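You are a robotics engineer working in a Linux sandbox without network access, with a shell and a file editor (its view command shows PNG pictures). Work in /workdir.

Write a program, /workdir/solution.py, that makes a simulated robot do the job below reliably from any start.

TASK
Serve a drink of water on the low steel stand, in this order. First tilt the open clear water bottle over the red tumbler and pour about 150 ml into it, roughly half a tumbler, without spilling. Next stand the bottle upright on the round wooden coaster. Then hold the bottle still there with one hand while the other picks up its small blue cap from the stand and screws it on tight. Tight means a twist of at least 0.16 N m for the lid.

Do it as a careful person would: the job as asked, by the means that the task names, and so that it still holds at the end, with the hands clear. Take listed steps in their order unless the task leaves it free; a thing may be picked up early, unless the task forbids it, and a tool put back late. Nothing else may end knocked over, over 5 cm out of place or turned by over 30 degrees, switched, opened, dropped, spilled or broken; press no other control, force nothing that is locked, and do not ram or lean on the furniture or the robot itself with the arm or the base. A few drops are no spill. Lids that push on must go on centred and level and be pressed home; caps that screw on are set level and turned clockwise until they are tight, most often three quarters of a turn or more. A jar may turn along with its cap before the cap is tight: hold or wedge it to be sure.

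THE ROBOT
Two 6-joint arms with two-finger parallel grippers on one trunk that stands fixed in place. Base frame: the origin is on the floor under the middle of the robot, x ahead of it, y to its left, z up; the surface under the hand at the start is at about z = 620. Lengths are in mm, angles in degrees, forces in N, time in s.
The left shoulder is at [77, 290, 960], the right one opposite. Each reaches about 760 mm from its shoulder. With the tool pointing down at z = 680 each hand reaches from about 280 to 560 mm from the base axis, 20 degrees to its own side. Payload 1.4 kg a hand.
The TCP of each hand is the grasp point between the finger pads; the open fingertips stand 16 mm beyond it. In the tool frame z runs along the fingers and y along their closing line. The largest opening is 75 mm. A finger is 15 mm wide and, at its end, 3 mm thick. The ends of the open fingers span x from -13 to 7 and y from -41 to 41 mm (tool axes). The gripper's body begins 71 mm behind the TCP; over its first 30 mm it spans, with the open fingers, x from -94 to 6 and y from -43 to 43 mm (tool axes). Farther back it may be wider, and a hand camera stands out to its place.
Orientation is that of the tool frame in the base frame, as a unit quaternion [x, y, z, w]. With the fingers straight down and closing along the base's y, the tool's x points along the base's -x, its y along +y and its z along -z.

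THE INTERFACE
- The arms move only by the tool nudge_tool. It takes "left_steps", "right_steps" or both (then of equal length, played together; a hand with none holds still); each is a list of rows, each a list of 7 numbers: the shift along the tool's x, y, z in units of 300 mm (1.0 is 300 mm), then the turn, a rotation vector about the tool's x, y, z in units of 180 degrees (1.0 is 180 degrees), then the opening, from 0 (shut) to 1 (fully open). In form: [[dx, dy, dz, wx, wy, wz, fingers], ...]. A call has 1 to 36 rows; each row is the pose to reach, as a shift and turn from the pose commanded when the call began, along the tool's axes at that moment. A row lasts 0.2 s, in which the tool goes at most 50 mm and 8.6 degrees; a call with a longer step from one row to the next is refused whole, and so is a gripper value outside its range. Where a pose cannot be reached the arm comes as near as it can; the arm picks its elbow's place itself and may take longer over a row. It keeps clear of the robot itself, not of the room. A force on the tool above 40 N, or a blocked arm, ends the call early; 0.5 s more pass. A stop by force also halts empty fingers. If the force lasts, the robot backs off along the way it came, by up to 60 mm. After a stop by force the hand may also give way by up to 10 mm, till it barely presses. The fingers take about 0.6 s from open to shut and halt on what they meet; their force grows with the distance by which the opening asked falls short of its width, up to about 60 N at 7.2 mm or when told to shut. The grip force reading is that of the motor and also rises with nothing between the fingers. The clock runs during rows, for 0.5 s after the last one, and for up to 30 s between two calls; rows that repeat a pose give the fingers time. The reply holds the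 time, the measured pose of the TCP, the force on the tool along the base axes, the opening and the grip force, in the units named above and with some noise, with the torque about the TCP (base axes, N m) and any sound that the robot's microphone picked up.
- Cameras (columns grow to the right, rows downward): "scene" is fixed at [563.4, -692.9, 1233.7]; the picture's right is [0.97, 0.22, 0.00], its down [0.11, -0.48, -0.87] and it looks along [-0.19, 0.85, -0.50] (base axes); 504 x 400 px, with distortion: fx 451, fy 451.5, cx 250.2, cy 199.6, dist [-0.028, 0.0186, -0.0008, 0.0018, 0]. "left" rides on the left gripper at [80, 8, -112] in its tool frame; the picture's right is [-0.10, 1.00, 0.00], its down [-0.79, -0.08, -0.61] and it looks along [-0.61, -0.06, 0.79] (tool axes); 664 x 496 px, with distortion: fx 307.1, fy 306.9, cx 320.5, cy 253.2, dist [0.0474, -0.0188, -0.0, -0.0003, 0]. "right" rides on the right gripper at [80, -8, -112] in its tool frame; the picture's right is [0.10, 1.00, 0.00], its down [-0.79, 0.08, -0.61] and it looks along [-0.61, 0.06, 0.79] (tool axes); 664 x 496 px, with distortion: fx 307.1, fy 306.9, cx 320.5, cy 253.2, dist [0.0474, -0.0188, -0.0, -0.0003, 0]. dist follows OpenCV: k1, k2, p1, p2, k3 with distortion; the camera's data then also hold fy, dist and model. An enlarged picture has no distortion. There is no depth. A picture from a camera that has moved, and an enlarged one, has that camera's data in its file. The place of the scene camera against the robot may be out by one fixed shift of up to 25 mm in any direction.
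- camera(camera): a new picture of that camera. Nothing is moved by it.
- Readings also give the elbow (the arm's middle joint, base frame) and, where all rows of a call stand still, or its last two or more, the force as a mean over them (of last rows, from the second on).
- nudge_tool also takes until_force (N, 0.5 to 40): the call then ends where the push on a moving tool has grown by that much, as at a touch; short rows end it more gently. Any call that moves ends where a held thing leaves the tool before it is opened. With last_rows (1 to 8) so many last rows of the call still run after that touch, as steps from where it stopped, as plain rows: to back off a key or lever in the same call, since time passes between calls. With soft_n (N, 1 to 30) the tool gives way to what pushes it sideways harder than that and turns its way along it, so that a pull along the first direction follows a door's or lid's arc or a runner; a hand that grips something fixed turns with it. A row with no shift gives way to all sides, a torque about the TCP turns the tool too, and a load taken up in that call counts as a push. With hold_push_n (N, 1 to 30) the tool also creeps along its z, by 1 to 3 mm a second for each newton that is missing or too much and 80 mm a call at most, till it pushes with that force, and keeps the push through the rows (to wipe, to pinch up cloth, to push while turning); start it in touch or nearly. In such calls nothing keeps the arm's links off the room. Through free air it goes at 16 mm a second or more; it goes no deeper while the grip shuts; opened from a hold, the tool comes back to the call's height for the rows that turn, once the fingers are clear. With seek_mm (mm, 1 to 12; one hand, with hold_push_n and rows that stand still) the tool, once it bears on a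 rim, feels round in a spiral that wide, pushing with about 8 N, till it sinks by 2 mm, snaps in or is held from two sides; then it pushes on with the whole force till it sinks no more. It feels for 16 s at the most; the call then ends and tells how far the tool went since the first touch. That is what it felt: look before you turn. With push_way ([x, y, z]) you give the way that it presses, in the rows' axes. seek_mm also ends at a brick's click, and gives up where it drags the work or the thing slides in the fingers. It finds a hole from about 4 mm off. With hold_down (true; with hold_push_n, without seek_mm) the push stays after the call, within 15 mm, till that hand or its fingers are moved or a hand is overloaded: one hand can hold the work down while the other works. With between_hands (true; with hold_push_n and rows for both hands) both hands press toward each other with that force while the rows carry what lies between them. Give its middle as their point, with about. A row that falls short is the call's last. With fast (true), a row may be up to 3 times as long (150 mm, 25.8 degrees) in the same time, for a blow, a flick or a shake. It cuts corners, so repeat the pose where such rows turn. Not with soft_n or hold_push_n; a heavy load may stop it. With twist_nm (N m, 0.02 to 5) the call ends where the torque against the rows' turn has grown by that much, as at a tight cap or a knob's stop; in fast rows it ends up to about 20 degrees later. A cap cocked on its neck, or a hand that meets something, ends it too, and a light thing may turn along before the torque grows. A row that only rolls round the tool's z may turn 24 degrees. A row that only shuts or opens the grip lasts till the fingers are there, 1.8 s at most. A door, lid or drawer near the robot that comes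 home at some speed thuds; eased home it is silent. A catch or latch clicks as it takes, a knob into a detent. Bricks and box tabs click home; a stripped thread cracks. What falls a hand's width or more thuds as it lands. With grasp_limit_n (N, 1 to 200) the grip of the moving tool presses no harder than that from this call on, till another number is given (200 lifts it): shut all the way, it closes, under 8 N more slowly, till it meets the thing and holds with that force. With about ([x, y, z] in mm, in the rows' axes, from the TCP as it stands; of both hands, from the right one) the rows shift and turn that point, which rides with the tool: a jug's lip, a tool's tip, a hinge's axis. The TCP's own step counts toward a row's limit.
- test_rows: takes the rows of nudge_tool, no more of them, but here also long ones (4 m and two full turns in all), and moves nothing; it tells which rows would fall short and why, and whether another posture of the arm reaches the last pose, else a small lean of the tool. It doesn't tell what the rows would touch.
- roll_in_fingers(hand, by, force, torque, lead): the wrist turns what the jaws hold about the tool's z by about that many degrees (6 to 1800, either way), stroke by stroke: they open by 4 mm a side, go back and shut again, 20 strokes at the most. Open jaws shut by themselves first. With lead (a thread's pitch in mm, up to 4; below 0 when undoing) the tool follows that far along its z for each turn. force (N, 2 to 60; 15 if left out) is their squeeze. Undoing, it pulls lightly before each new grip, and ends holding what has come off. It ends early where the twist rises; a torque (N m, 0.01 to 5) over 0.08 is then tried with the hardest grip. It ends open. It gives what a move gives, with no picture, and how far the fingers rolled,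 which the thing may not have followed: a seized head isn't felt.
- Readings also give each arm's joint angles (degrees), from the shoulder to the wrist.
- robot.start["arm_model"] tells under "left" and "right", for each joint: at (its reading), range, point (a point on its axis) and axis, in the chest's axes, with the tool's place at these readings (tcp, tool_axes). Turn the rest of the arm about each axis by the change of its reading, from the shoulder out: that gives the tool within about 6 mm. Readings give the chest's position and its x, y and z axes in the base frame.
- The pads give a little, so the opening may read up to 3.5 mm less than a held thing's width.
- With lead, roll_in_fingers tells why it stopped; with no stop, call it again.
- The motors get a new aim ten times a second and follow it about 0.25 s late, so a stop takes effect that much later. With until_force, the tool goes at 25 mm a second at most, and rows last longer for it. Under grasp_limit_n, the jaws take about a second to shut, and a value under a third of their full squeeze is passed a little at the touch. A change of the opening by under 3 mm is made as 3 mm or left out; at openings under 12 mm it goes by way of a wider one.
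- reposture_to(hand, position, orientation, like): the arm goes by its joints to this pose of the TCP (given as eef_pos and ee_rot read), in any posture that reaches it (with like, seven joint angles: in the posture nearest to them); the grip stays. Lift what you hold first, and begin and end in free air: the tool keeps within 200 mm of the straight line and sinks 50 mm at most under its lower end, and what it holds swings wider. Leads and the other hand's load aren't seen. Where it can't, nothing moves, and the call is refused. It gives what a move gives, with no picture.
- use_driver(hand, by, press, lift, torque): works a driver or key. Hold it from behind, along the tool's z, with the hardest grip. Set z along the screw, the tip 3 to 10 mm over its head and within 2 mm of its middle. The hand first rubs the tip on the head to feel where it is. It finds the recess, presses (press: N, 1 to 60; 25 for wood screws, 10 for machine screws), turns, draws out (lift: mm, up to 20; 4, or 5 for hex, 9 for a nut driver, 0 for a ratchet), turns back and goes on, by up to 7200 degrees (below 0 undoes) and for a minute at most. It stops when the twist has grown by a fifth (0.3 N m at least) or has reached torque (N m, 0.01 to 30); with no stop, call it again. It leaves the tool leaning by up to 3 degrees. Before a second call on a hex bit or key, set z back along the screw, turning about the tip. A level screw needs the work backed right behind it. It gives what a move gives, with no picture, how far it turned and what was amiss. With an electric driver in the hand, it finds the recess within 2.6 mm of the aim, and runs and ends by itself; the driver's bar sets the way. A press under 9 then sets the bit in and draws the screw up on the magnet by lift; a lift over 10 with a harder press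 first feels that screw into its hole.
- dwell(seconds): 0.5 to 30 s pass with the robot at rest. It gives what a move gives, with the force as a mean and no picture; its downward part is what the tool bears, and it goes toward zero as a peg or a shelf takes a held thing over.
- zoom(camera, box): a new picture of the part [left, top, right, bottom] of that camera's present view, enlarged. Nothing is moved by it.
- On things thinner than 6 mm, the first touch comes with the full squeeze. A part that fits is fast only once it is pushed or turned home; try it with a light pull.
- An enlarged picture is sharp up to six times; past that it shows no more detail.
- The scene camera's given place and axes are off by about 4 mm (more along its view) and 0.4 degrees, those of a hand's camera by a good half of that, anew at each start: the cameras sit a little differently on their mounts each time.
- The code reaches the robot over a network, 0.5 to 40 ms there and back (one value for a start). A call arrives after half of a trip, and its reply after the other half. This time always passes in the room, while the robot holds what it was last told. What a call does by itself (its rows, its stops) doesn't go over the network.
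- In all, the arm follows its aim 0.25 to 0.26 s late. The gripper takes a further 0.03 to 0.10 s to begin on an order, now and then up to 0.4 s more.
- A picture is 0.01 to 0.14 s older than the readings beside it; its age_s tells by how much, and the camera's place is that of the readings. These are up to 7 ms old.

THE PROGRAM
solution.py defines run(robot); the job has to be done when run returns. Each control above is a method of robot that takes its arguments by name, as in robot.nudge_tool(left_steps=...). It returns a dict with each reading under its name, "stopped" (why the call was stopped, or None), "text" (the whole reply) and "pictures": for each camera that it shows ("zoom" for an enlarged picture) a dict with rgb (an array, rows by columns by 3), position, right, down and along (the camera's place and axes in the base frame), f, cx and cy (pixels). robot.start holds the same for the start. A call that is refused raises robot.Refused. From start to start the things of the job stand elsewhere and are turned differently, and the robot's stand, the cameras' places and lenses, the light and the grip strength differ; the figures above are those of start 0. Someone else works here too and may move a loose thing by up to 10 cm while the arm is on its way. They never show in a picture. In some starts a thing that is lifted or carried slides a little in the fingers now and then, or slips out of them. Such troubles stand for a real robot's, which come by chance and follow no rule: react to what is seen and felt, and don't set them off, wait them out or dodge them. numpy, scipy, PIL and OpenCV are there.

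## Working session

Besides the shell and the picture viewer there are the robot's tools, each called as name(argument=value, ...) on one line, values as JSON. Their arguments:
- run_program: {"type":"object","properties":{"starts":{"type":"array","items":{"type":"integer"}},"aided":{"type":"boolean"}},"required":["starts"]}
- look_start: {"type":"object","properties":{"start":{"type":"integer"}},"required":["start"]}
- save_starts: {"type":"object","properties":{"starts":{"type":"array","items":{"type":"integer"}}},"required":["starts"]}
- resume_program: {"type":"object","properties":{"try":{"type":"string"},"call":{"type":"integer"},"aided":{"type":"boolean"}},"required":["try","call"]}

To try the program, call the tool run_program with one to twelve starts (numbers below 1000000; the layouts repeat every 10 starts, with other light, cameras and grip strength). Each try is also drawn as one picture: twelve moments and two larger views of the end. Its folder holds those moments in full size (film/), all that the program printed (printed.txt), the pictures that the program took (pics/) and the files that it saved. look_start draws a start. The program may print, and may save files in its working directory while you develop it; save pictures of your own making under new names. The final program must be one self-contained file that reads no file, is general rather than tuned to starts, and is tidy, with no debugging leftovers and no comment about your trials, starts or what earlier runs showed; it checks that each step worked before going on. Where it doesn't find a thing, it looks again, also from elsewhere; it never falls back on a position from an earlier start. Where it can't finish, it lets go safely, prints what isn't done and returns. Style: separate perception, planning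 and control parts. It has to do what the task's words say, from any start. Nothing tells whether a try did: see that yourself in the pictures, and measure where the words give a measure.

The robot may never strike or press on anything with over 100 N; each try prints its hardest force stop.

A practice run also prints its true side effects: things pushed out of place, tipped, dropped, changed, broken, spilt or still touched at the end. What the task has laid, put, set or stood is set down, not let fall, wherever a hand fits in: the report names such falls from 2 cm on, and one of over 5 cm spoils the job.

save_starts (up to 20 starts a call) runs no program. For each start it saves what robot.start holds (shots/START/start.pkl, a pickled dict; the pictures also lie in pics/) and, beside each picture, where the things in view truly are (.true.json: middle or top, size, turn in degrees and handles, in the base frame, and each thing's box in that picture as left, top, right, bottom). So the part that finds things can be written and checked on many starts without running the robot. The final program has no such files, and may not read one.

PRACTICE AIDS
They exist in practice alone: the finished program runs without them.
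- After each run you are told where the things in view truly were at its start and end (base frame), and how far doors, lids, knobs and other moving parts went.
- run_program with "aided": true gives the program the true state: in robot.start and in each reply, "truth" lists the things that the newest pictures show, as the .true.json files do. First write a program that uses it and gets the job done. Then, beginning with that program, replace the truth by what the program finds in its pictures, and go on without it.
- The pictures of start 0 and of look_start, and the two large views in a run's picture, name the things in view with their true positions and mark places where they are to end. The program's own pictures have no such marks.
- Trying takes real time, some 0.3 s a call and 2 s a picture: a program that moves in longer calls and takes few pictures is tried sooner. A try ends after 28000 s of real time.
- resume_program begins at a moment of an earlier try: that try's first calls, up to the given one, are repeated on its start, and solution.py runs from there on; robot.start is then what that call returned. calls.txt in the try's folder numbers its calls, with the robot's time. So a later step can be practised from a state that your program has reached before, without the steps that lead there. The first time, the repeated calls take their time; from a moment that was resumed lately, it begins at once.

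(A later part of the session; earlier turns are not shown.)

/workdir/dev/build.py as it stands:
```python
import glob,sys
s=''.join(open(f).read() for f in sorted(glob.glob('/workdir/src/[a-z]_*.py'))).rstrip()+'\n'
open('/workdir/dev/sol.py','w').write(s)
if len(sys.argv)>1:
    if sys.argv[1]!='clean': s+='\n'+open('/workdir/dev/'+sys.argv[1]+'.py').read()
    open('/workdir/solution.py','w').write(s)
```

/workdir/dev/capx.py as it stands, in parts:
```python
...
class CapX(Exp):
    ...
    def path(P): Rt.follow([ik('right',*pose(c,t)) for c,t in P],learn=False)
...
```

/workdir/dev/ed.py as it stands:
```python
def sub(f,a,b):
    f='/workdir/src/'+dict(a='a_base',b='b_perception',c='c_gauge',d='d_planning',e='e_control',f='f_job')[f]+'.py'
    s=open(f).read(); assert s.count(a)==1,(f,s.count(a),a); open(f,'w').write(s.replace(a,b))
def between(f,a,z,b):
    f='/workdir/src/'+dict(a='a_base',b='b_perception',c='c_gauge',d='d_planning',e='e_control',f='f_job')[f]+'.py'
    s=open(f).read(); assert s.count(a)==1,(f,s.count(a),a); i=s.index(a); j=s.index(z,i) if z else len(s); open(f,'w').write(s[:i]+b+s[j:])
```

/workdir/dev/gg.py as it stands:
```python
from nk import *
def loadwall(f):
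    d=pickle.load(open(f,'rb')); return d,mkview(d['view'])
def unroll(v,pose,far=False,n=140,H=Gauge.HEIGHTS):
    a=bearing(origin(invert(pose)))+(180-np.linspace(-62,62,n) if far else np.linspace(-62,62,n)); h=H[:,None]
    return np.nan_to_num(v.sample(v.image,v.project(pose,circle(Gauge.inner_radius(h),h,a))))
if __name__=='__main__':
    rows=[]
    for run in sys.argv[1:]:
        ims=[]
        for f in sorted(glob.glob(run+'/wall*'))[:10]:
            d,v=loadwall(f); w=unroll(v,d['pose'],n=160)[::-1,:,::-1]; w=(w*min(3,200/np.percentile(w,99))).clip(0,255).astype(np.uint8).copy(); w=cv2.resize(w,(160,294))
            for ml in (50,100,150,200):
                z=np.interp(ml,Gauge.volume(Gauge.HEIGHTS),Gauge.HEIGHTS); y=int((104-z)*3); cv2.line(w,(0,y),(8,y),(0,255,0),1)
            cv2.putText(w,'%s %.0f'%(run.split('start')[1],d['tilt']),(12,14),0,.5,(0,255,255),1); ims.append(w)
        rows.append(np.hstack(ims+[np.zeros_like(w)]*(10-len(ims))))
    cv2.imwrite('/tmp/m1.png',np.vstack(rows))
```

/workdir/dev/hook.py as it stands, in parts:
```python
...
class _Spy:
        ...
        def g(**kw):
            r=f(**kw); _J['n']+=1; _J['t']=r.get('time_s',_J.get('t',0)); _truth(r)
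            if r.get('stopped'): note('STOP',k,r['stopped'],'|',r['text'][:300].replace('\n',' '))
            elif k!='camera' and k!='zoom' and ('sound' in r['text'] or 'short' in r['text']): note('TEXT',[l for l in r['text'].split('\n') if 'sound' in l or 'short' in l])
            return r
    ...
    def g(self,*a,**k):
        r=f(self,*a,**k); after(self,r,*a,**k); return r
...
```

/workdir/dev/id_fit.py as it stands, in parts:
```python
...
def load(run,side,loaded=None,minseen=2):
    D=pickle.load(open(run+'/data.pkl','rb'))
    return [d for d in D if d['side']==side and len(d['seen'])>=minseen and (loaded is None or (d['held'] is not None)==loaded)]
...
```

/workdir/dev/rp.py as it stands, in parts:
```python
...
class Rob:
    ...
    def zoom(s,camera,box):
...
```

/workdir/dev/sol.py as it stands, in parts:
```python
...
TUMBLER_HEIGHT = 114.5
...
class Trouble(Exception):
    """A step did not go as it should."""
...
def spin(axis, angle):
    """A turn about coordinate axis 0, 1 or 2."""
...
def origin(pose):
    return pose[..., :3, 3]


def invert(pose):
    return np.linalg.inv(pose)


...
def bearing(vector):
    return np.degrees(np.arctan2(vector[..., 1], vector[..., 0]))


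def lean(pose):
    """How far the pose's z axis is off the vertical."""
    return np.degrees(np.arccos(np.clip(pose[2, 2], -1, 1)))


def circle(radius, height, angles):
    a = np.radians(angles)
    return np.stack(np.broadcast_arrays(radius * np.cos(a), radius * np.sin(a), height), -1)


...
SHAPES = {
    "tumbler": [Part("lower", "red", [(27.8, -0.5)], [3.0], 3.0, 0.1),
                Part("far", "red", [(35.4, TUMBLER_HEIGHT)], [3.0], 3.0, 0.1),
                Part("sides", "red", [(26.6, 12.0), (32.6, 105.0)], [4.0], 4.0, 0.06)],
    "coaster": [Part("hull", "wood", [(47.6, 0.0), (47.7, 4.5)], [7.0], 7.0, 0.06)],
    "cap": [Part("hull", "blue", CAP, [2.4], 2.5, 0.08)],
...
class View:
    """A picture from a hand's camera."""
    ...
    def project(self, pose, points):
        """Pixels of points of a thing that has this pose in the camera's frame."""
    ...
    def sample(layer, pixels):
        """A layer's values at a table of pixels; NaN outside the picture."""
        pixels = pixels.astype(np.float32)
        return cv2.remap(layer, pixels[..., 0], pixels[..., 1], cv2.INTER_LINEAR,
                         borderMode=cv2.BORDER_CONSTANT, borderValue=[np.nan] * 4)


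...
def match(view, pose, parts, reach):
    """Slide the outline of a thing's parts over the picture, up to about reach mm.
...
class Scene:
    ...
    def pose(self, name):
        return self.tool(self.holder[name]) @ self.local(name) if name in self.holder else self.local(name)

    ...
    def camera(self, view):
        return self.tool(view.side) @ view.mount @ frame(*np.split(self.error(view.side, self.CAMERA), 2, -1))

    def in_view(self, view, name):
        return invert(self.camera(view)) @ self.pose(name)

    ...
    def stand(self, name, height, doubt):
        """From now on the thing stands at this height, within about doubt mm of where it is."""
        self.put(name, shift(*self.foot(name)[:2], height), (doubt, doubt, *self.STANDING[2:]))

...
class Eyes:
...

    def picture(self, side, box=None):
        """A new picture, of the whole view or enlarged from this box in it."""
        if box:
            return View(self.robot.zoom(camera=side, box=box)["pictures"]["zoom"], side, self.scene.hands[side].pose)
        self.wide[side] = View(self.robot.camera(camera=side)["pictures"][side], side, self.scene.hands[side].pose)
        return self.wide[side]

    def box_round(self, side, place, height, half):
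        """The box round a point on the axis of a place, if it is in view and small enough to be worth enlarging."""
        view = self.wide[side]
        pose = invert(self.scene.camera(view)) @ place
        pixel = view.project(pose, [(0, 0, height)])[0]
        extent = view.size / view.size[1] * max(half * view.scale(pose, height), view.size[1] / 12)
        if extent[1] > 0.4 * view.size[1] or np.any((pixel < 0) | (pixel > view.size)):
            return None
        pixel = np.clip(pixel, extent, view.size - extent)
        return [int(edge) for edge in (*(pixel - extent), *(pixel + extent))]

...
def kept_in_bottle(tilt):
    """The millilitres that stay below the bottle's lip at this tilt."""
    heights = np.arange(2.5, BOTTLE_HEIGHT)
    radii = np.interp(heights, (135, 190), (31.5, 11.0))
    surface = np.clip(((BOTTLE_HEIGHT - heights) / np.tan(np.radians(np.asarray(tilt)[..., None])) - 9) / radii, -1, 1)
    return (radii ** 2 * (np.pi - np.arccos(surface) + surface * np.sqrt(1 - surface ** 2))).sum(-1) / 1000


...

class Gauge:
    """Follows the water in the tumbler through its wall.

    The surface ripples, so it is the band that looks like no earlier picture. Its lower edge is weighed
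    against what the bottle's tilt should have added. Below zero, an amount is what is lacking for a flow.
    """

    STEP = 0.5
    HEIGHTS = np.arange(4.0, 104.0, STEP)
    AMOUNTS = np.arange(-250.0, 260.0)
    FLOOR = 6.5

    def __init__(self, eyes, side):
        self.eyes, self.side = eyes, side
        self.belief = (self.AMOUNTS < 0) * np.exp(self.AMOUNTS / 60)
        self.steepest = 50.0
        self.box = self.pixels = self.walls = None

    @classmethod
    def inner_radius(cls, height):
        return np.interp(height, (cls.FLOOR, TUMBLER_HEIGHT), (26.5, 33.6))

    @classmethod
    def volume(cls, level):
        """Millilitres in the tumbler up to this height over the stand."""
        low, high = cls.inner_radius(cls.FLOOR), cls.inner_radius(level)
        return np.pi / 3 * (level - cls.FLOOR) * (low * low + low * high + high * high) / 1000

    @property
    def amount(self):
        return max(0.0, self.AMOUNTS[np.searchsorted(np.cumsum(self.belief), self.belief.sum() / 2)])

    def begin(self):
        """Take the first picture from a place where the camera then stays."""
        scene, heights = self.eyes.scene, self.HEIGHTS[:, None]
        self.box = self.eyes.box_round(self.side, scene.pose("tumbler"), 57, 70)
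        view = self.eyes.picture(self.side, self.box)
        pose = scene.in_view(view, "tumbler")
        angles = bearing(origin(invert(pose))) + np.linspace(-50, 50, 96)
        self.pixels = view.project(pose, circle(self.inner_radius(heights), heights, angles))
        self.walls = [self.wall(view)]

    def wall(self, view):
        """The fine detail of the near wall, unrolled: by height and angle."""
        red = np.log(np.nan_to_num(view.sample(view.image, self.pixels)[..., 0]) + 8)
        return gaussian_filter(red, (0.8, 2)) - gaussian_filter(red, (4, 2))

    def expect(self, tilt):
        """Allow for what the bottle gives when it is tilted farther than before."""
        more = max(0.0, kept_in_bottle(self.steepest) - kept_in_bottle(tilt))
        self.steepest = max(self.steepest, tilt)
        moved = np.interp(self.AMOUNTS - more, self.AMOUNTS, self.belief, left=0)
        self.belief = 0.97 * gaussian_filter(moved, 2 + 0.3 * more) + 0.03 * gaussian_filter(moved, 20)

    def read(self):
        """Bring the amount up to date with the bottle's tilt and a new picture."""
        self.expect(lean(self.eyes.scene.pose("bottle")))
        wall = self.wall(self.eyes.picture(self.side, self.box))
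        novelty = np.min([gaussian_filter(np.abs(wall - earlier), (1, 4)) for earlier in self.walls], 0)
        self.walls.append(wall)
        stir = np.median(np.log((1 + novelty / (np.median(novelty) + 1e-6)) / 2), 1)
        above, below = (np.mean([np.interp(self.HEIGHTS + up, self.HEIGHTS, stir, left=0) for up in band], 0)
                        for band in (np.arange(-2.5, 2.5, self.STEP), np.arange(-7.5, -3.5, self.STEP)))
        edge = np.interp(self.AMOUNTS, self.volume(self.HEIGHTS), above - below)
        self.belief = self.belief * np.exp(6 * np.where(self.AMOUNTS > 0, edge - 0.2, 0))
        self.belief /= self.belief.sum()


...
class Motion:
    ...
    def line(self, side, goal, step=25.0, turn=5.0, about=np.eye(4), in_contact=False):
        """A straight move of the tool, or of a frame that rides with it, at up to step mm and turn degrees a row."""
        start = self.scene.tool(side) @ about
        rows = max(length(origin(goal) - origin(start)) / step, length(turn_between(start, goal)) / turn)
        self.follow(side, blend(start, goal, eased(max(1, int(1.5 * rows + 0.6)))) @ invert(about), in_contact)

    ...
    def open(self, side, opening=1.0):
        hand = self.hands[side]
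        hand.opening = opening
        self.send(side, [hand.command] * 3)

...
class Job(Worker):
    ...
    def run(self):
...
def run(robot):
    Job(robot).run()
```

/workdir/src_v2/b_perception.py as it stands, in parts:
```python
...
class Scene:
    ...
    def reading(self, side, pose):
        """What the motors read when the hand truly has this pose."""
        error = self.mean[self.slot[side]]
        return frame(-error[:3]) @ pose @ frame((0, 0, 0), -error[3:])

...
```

View /tmp/m1.png

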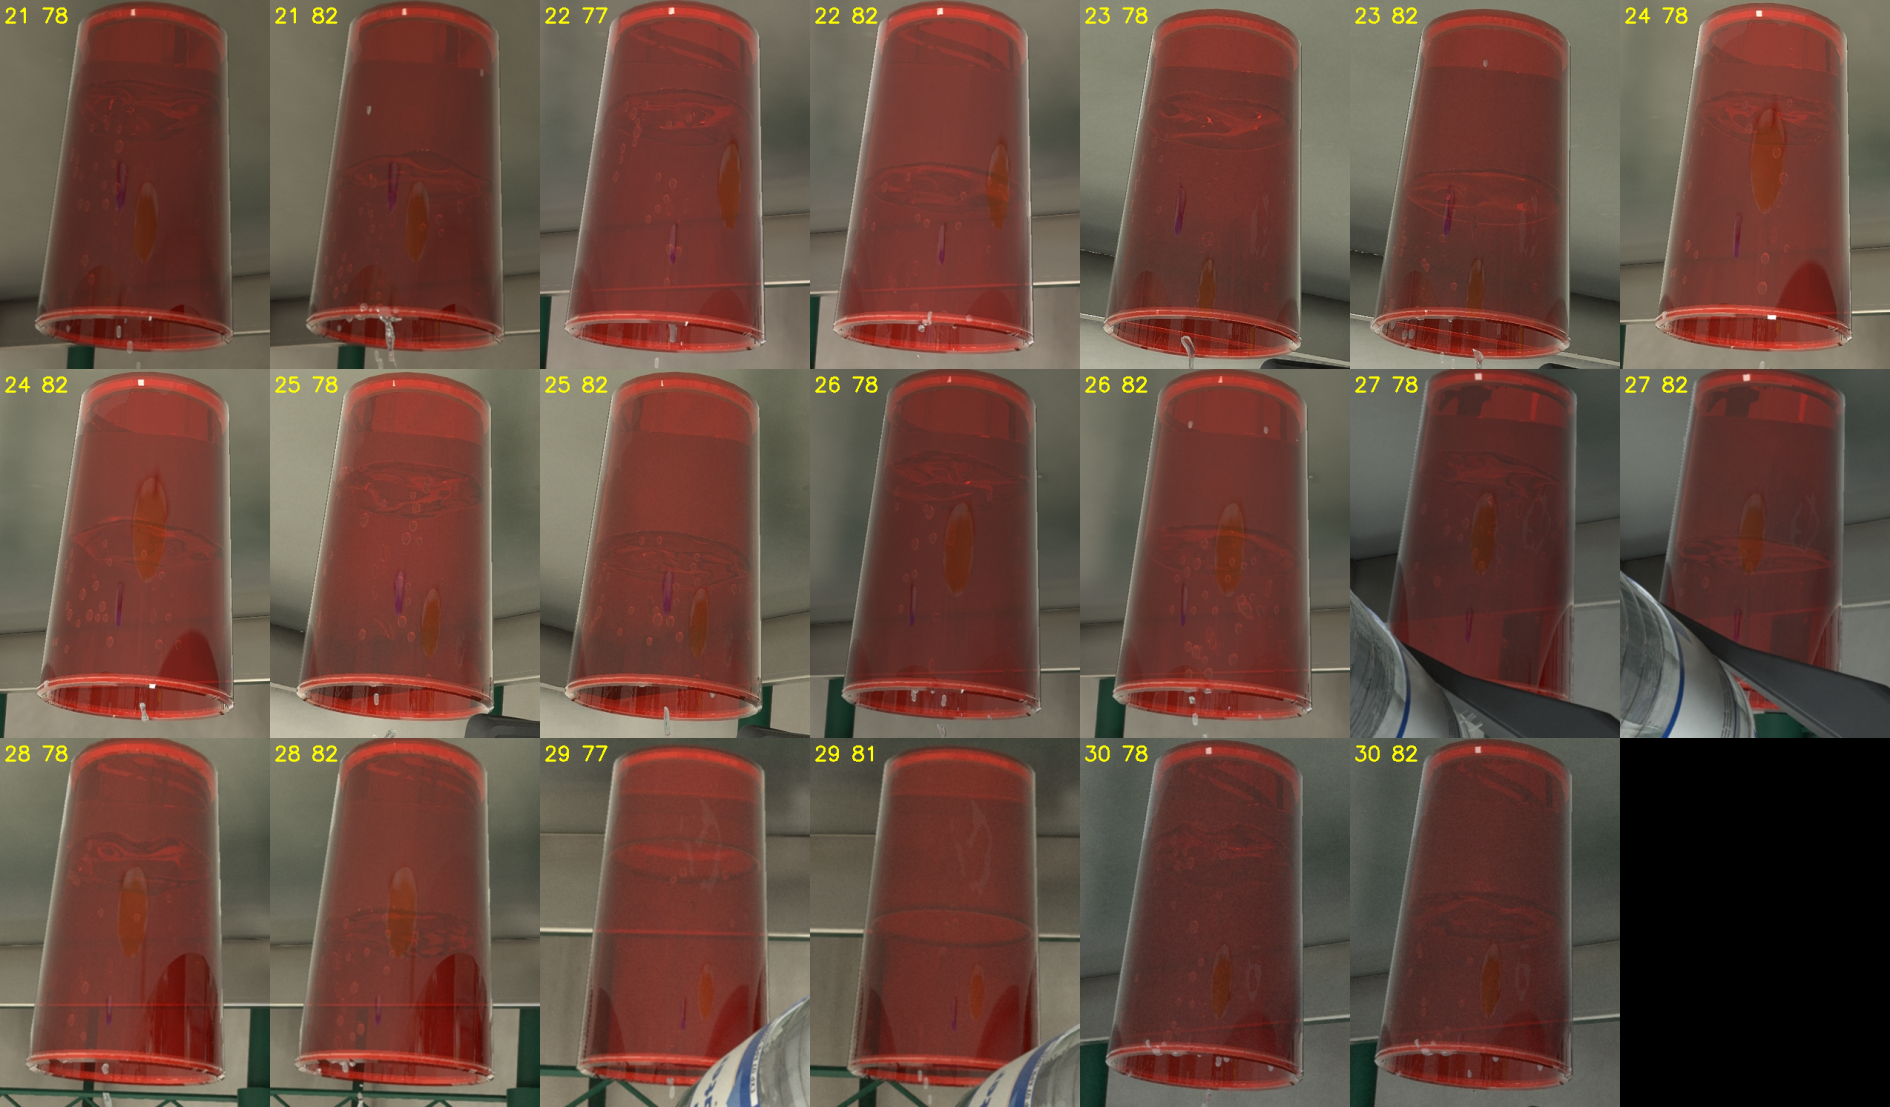

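```bash
cd /workdir; python3 - <<'E'
import sys; sys.path.insert(0,'dev')
from ed import *
between('c','class Gauge',None,'''class Gauge:
    """Follows the water in the tumbler through its wall.

    The rising surface is the lens that looks like no earlier picture. Its near and far edges are weighed
    against what the bottle's tilt should have added. Below zero, an amount is what is lacking for a flow.
    """

    HEIGHTS = np.arange(4.0, 104.0, 0.5)
    AMOUNTS = np.arange(-250.0, 260.0)
    FLOOR = 6.5
    LAG_S = 3.5         # the time constant with which the bottle drains down to its lip

    def __init__(self, eyes, side):
        self.eyes, self.side = eyes, side
        self.belief = (self.AMOUNTS < 0) * np.exp(self.AMOUNTS / 60)
        self.in_bottle, self.to_come = kept_in_bottle(50.0), 0.0
        self.box = self.pose = self.pixels = self.walls = self.time = None

    @classmethod
    def inner_radius(cls, height):
        return np.interp(height, (cls.FLOOR, TUMBLER_HEIGHT), (26.5, 33.6))

    @classmethod
    def volume(cls, level):
        """Millilitres in the tumbler up to this height over the stand."""
        low, high = cls.inner_radius(cls.FLOOR), cls.inner_radius(level)
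        return np.pi / 3 * (level - cls.FLOOR) * (low * low + low * high + high * high) / 1000

    @property
    def amount(self):
        return max(0.0, self.AMOUNTS[np.searchsorted(np.cumsum(self.belief), self.belief.sum() / 2)])

    def begin(self):
        """Take the first picture from a place where the camera then stays."""
        scene, heights = self.eyes.scene, self.HEIGHTS[:, None]
        self.box = self.eyes.box_round(self.side, scene.pose("tumbler"), 57, 70)
        view = self.eyes.picture(self.side, self.box)
        self.pose, self.time = scene.in_view(view, "tumbler"), view.time
        angles = bearing(origin(invert(self.pose))) + np.linspace(-50, 50, 96)
        self.pixels = [view.project(self.pose, circle(self.inner_radius(heights), heights, angles + behind))
                       for behind in (0, 180)]
        self.walls = [self.unroll(view)]

    def unroll(self, view):
        """The fine detail of the near and the far wall, by height and angle."""
        red = np.log(np.nan_to_num([view.sample(view.image, pixels)[..., 0] for pixels in self.pixels]) + 8)
        return gaussian_filter(red, (0, 0.8, 2)) - gaussian_filter(red, (0, 4, 2))

    def expect(self, tilt, seconds):
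        """Allow for what the bottle has given in this time."""
        above_lip = max(0.0, self.in_bottle - kept_in_bottle(tilt))
        self.to_come = above_lip * np.exp(-seconds / self.LAG_S)
        more = above_lip - self.to_come
        self.in_bottle -= more
        moved = np.interp(self.AMOUNTS - more, self.AMOUNTS, self.belief, left=0)
        self.belief = 0.95 * gaussian_filter(moved, 2 + 0.3 * more) + 0.05 * gaussian_filter(moved, 20)

    def edges(self, view):
        """For each amount, how clearly the picture shows a surface at its level."""
        def mean(stir, low, high):
            return np.mean([np.interp(self.HEIGHTS + up, self.HEIGHTS, stir, left=0) for up in np.linspace(low, high, 9)], 0)

        walls = self.unroll(view)
        novelty = np.min([gaussian_filter(np.abs(walls - earlier), (0, 1, 4)) for earlier in self.walls], 0)
        self.walls.append(walls)
        near, far = np.median(np.log((1 + novelty / (np.median(novelty) + 1e-6)) / 2), -1)
        edges = mean(near, -2.5, 2) - mean(near, -7.5, -4) + mean(far, -2, 2) - mean(far, 4, 7.5)
        return np.interp(self.AMOUNTS, self.volume(self.HEIGHTS), edges)

    def read(self):
        """Bring the amount up to date with the bottle's tilt and a new picture."""
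        view = self.eyes.picture(self.side, self.box)
        if match(view, self.pose, SHAPES["tumbler"][:1], 5)[0] < self.eyes.PLAUSIBLE:
            raise Trouble("the tumbler is not where it was")
        self.expect(lean(self.eyes.scene.pose("bottle")), view.time - self.time)
        self.time = view.time
        self.belief = self.belief * np.exp(4 * (self.AMOUNTS > 0) * (self.edges(view) - 0.4))
        self.belief /= self.belief.sum()


''')
between('b','    def picture(self, side, box=None):','    def box_round','''    def picture(self, side, box=None):
        """A new picture, of the whole view or enlarged from this box in it."""
        reply = self.robot.zoom(camera=side, box=box) if box else self.robot.camera(camera=side)
        view = View(reply["pictures"]["zoom" if box else side], side, self.scene.hands[side].pose)
        if not box:
            self.wide[side] = view
        return view

''')
E
python3 - <<'E'
import pickle,glob
d=pickle.load(open('/workdir/runs/037_start29/look_049.pkl','rb')); print([ {k:v for k,v in p.items() if k!='rgb'} for p in d['pics'][:2]])
E
sed -n 50,62p runs/037_start29/calls.txt | cut -c1-150
```

```text
[{'position': array([ 571.5, -227.1,  783.1]), 'right': array([-0.9836,  0.1685,  0.0647]), 'down': array([ 0.0626, -0.0174,  0.9979]), 'along': array([0.1693, 0.9856, 0.0065]), 'f': 307.1, 'cx': 320.5, 'cy': 253.2, 'fy': 306.9, 'dist': array([ 0.0474, -0.0188, -0.    , -0.0003,  0.    ]), 'model': 'radial', 'age_s': 0.027}, {'position': array([ 571.5, -227.1,  783.1]), 'right': array([-0.9836,  0.1685,  0.0646]), 'down': array([ 0.0626, -0.0174,  0.9979]), 'along': array([0.1693, 0.9856, 0.0065]), 'f': 1471.0, 'cx': 374.4, 'cy': 576.0, 'age_s': 0.044}]
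50 39.4 s zoom
51 47.0 s nudge_tool
52 48.5 s dwell
53 48.6 s zoom
54 48.6 s camera
55 48.8 s camera
56 51.0 s nudge_tool
57 52.5 s dwell
58 52.6 s zoom
59 52.6 s camera
60 52.9 s camera
61 54.7 s nudge_tool
62 56.2 s dwell
```

```bash
cd /workdir; python3 - <<'E'
import sys; sys.path.insert(0,'dev')
from ed import *
sub('c',"    LAG_S = 3.5         # the time constant with which the bottle drains down to its lip\n","    RUNS_OUT = 0.45     # the share of the water above the bottle's lip that runs out from one reading to the next\n")
sub('c',"self.pixels = self.walls = self.time = None","self.pixels = self.walls = None")
sub('c','self.pose, self.time = scene.in_view(view, "tumbler"), view.time','self.pose = scene.in_view(view, "tumbler")')
between('c','    def expect(','        moved =','''    def expect(self, tilt):
        """Allow for what the bottle has given since the last reading."""
        above_lip = max(0.0, self.in_bottle - kept_in_bottle(tilt))
        more = self.RUNS_OUT * above_lip
        self.in_bottle, self.to_come = self.in_bottle - more, above_lip - more
''')
sub('c','''scene.pose("bottle")), view.time - self.time)
        self.time = view.time
''','''scene.pose("bottle")))
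''')
E
python3 dev/build.py; cat > dev/g3.py <<'E'
from gg import *
import sol
class Sc:
    def pose(s,n): return spin(1,s.tilt)
    def in_view(s,v,n): return s.p
class Ey:
    scene=Sc(); PLAUSIBLE=0.2
    def box_round(s,*a): return None
    def picture(s,*a): return s.v
_c={}
def replay(run,n=24,quiet=False):
    ey=Ey(); g=Gauge(ey,'right'); ims=[]; out=[]; inn=[]; ms=[]
    if run not in _c: _c[run]=[loadwall(f) for f in sorted(glob.glob(run+'/wall*'))[:n+1]]
    for i,(d,ey.v) in enumerate(_c[run]):
        ey.scene.p=d['pose']; ey.scene.tilt=d['tilt']
        if i==0: g.begin(); continue
        ms.append(match(ey.v,g.pose,SHAPES['tumbler'][:1],5)[0])
        g.expect(d['tilt']); pre=g.amount; e=g.edges(ey.v); g.belief=g.belief*np.exp(4*(g.AMOUNTS>0)*(e-0.4)); g.belief/=g.belief.sum()
        out.append('%.0f>%.0f(%.1f)'%(pre,g.amount,np.interp(g.amount,g.AMOUNTS,e)))
        if pre>60: inn.append(g.amount-pre)
        if quiet: continue
        w=unroll(ey.v,g.pose,n=80,H=np.arange(6,104,.25))[::-1,:,::-1]; w=cv2.resize(w,(80,196)); w=w[...,2]; w=((w/np.median(w)-1)*500+128).clip(0,255).astype(np.uint8); w=cv2.cvtColor(w,cv2.COLOR_GRAY2BGR)
        z=np.interp(g.amount,Gauge.volume(Gauge.HEIGHTS),Gauge.HEIGHTS); y=int((104-z)*2); cv2.line(w,(0,y),(14,y),(0,0,255),1); cv2.line(w,(66,y),(80,y),(0,0,255),1)
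        cv2.putText(w,'%.0f'%g.amount,(10,14),0,.4,(0,255,255),1); ims.append(w)
    if quiet: return inn
    print(run.split('/')[-1],'m%.2f'%min(ms),' '.join(out[-11:]))
    return np.hstack(([np.zeros_like(ims[0])]*11+ims)[-11:])
if __name__=='__main__':
    R=[replay(r,19 if r.endswith('037_start29') else 24) for r in sys.argv[1:]]; R+=[np.zeros_like(R[0])]*(len(R)%2); h=len(R)//2
    cv2.imwrite('/tmp/m1.png',np.hstack([np.vstack(R[:h]),np.vstack(R[h:])]))
    for k in (0.25,0.35,0.45,0.6,0.8):
        Gauge.RUNS_OUT=k; inn=np.concatenate([replay(r,quiet=True) for r in sys.argv[1:]]); print(k,round(inn.mean(),1),round(inn.std(),1))
E
cd dev; python3 g3.py ../runs/035_start* ../runs/037_start*
```

```text
bash:  7746 Killed                     python3 g3.py ../runs/035_start* ../runs/037_start*
```

View /tmp/m1.png

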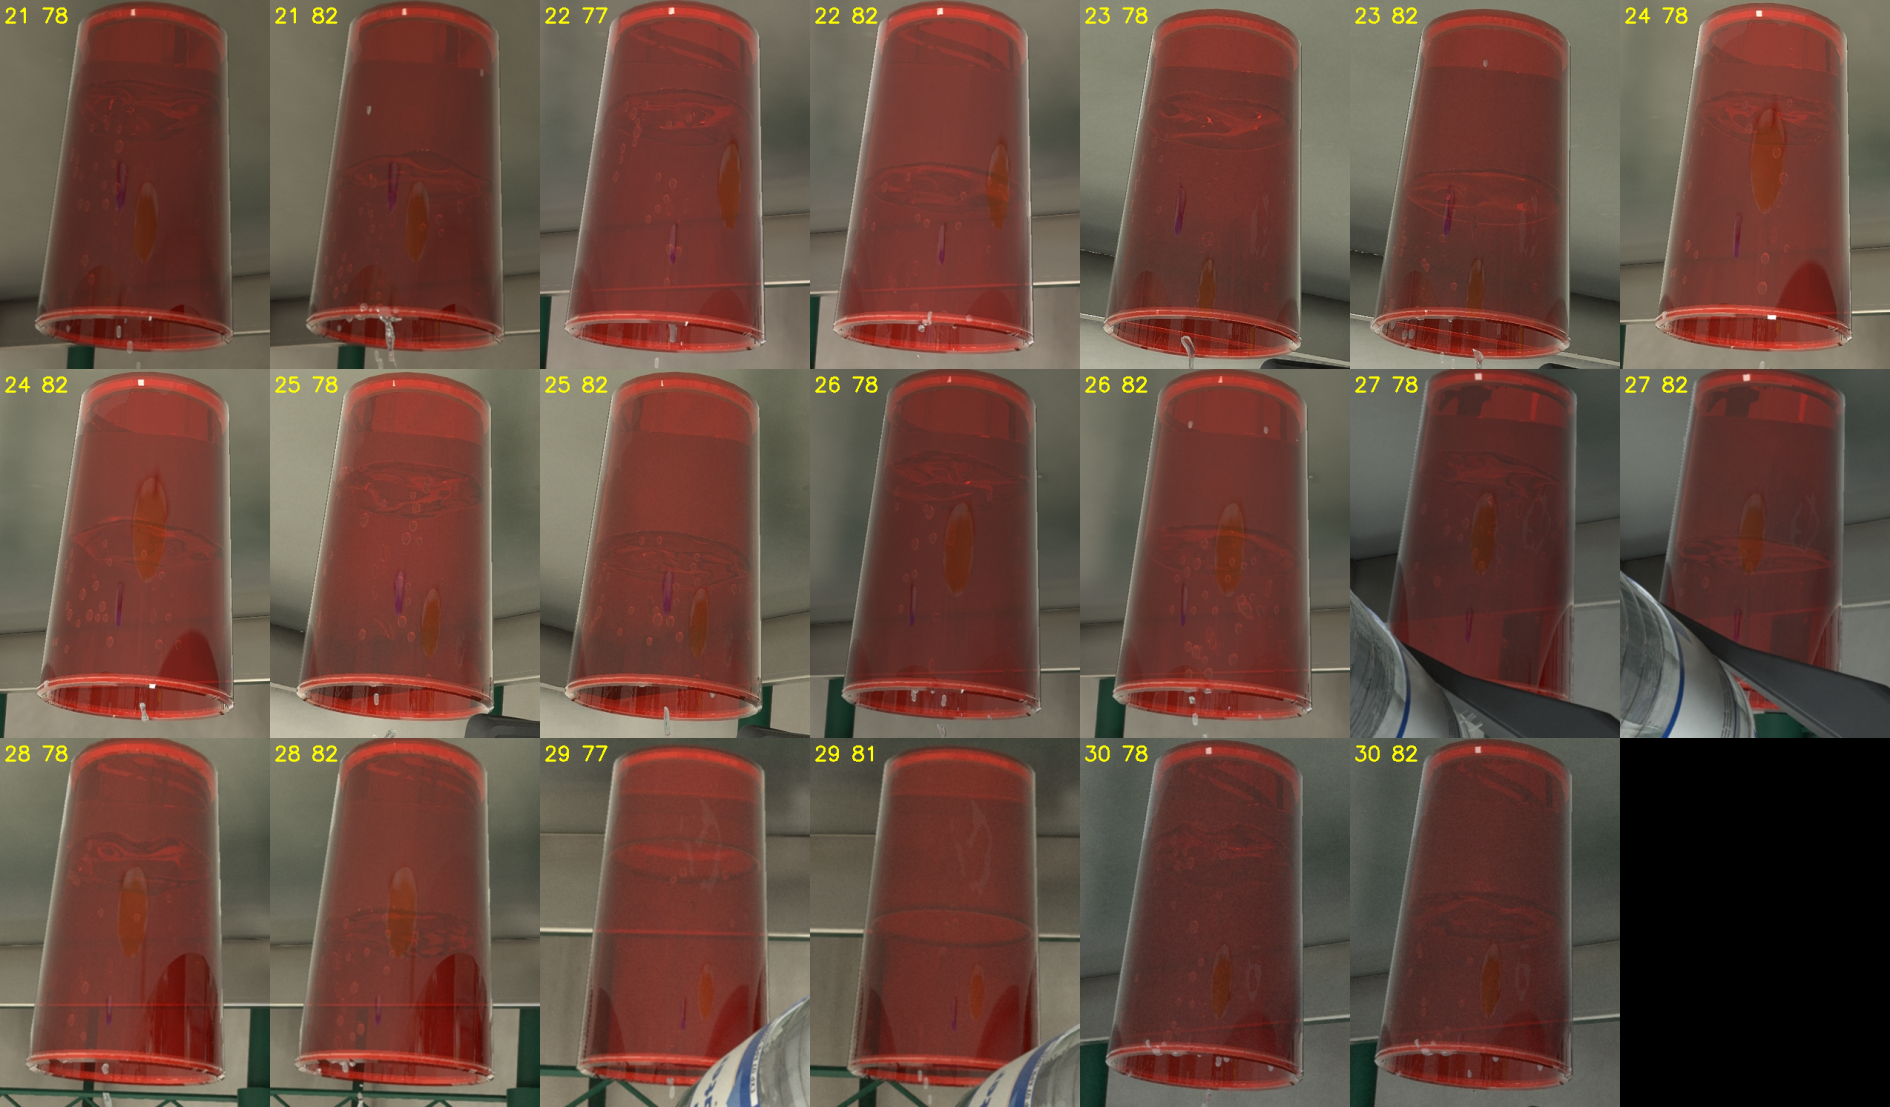

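```bash
cd /workdir/dev; free -m | head -2; python3 - <<'E'
s=open('g3.py').read()
s=s.replace("""    if run not in _c: _c[run]=[loadwall(f) for f in sorted(glob.glob(run+'/wall*'))[:n+1]]
    for i,(d,ey.v) in enumerate(_c[run]):
""","""    for i,f in enumerate(sorted(glob.glob(run+'/wall*'))[:n+1]):
        d,ey.v=loadwall(f)
""").replace("for k in (0.25,0.35,0.45,0.6,0.8)","for k in (0.3,0.45,0.7)")
open('g3.py','w').write(s)
E
python3 g3.py ../runs/035_start* ../runs/037_start*
```

```text
               total        used        free      shared  buff/cache   available
Mem:            3984         278        3792          13          76        3706
035_start12 m1.00 83>85(1.8) 99>96(2.5) 107>104(2.4) 109>110(2.7) 126>122(2.4) 129>130(2.2) 134>135(2.5) 137>137(2.5) 138>141(2.7) 142>142(0.3) 142>143(0.8)
035_start14 m1.00 80>79(2.1) 88>84(1.7) 94>93(1.6) 104>102(2.2) 112>106(1.8) 119>119(2.1) 126>129(1.6) 133>135(1.8) 137>138(1.9) 139>140(2.4) 140>140(2.6)
035_start16 m1.00 79>83(1.7) 95>95(1.9) 106>109(1.5) 123>119(2.1) 127>124(1.8) 132>130(1.5) 134>138(2.4) 140>141(2.0) 142>142(2.0) 145>144(2.2) 144>143(1.1)
035_start19 m1.00 54>57(1.5) 66>64(2.6) 72>68(2.2) 79>77(2.3) 87>84(2.3) 95>97(2.1) 103>103(2.4) 106>106(2.3) 107>105(2.7) 106>105(0.2) 105>105(1.7)
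035_start3 m1.00 88>88(1.9) 98>95(2.0) 104>104(1.7) 114>113(1.7) 124>127(1.6) 139>134(1.8) 141>145(1.9) 149>146(1.8) 149>147(2.4) 149>149(2.6) 149>150(1.4)
035_start5 m0.99 89>91(2.1) 104>104(2.7) 111>111(3.5) 123>119(3.1) 127>132(2.2) 142>138(1.4) 143>147(2.9) 150>152(3.5) 154>153(3.2) 154>154(3.4) 154>155(3.0)
035_start8 m1.00 69>68(1.9) 78>77(2.6) 92>91(2.8) 103>102(3.1) 107>107(2.8) 115>113(2.4) 118>121(3.0) 124>120(3.1) 123>122(2.8) 123>122(1.4) 122>123(1.0)
037_start21 m1.00 37>33(2.7) 45>48(1.9) 60>54(2.0) 65>64(1.3) 79>83(1.9) 91>94(1.6) 111>112(2.2) 127>125(2.1) 137>139(2.0) 150>149(2.4) 149>148(2.7)
037_start22 m1.00 29>25(2.0) 37>41(2.7) 51>55(1.5) 67>68(2.3) 81>80(2.3) 91>93(2.7) 106>104(2.5) 116>117(3.3) 131>133(2.9) 143>143(2.3) 143>145(2.8)
037_start23 m1.00 36>33(3.0) 45>43(2.5) 56>57(2.2) 70>75(1.7) 85>88(2.0) 98>96(2.0) 111>111(2.7) 124>121(2.5) 133>138(2.8) 151>152(2.6) 152>150(2.6)
037_start24 m1.00 60>61(2.6) 72>72(2.9) 90>91(2.3) 100>99(2.6) 111>106(3.2) 118>119(2.0) 129>124(2.6) 139>140(2.9) 147>142(3.8) 152>150(3.3) 150>152(3.2)
037_start25 m1.00 47>40(2.4) 54>58(1.9) 68>75(2.4) 84>81(2.3) 95>94(2.9) 108>110(3.1) 124>122(2.4) 132>131(2.9) 141>140(2.2) 150>152(2.4) 152>158(3.0)
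037_start26 m1.00 51>49(2.1) 64>63(1.9) 73>78(2.3) 88>84(1.9) 98>95(2.6) 109>111(3.1) 121>124(2.7) 137>137(2.0) 147>141(2.5) 151>153(2.8) 153>158(3.0)
037_start27 m0.99 26>23(2.3) 34>42(1.0) 54>59(1.9) 70>72(1.9) 82>83(1.9) 99>100(2.5) 110>110(2.8) 129>127(2.6) 134>136(2.3) 152>148(2.9) 148>149(2.1)
037_start28 m1.00 30>33(2.5) 45>46(2.0) 59>65(1.9) 75>80(2.3) 93>91(2.4) 104>107(2.7) 119>117(2.7) 128>128(2.2) 142>140(2.6) 148>147(2.8) 147>152(2.8)
037_start29 m1.00 83>86(3.1) 100>101(3.0) 116>117(3.4) 126>124(3.3) 131>129(3.4) 147>143(3.6) 156>159(1.6) 166>165(2.6) 165>165(1.4) 165>166(0.3) 166>167(0.3)
037_start30 m1.00 36>38(1.3) 50>55(1.1) 65>62(1.2) 73>78(1.5) 89>82(1.8) 98>96(1.5) 108>108(1.7) 119>118(2.3) 128>128(1.6) 143>141(1.9) 141>144(1.7)
0.3 -0.1 2.7
0.45 -0.1 2.6
0.7 0.2 3.1
```

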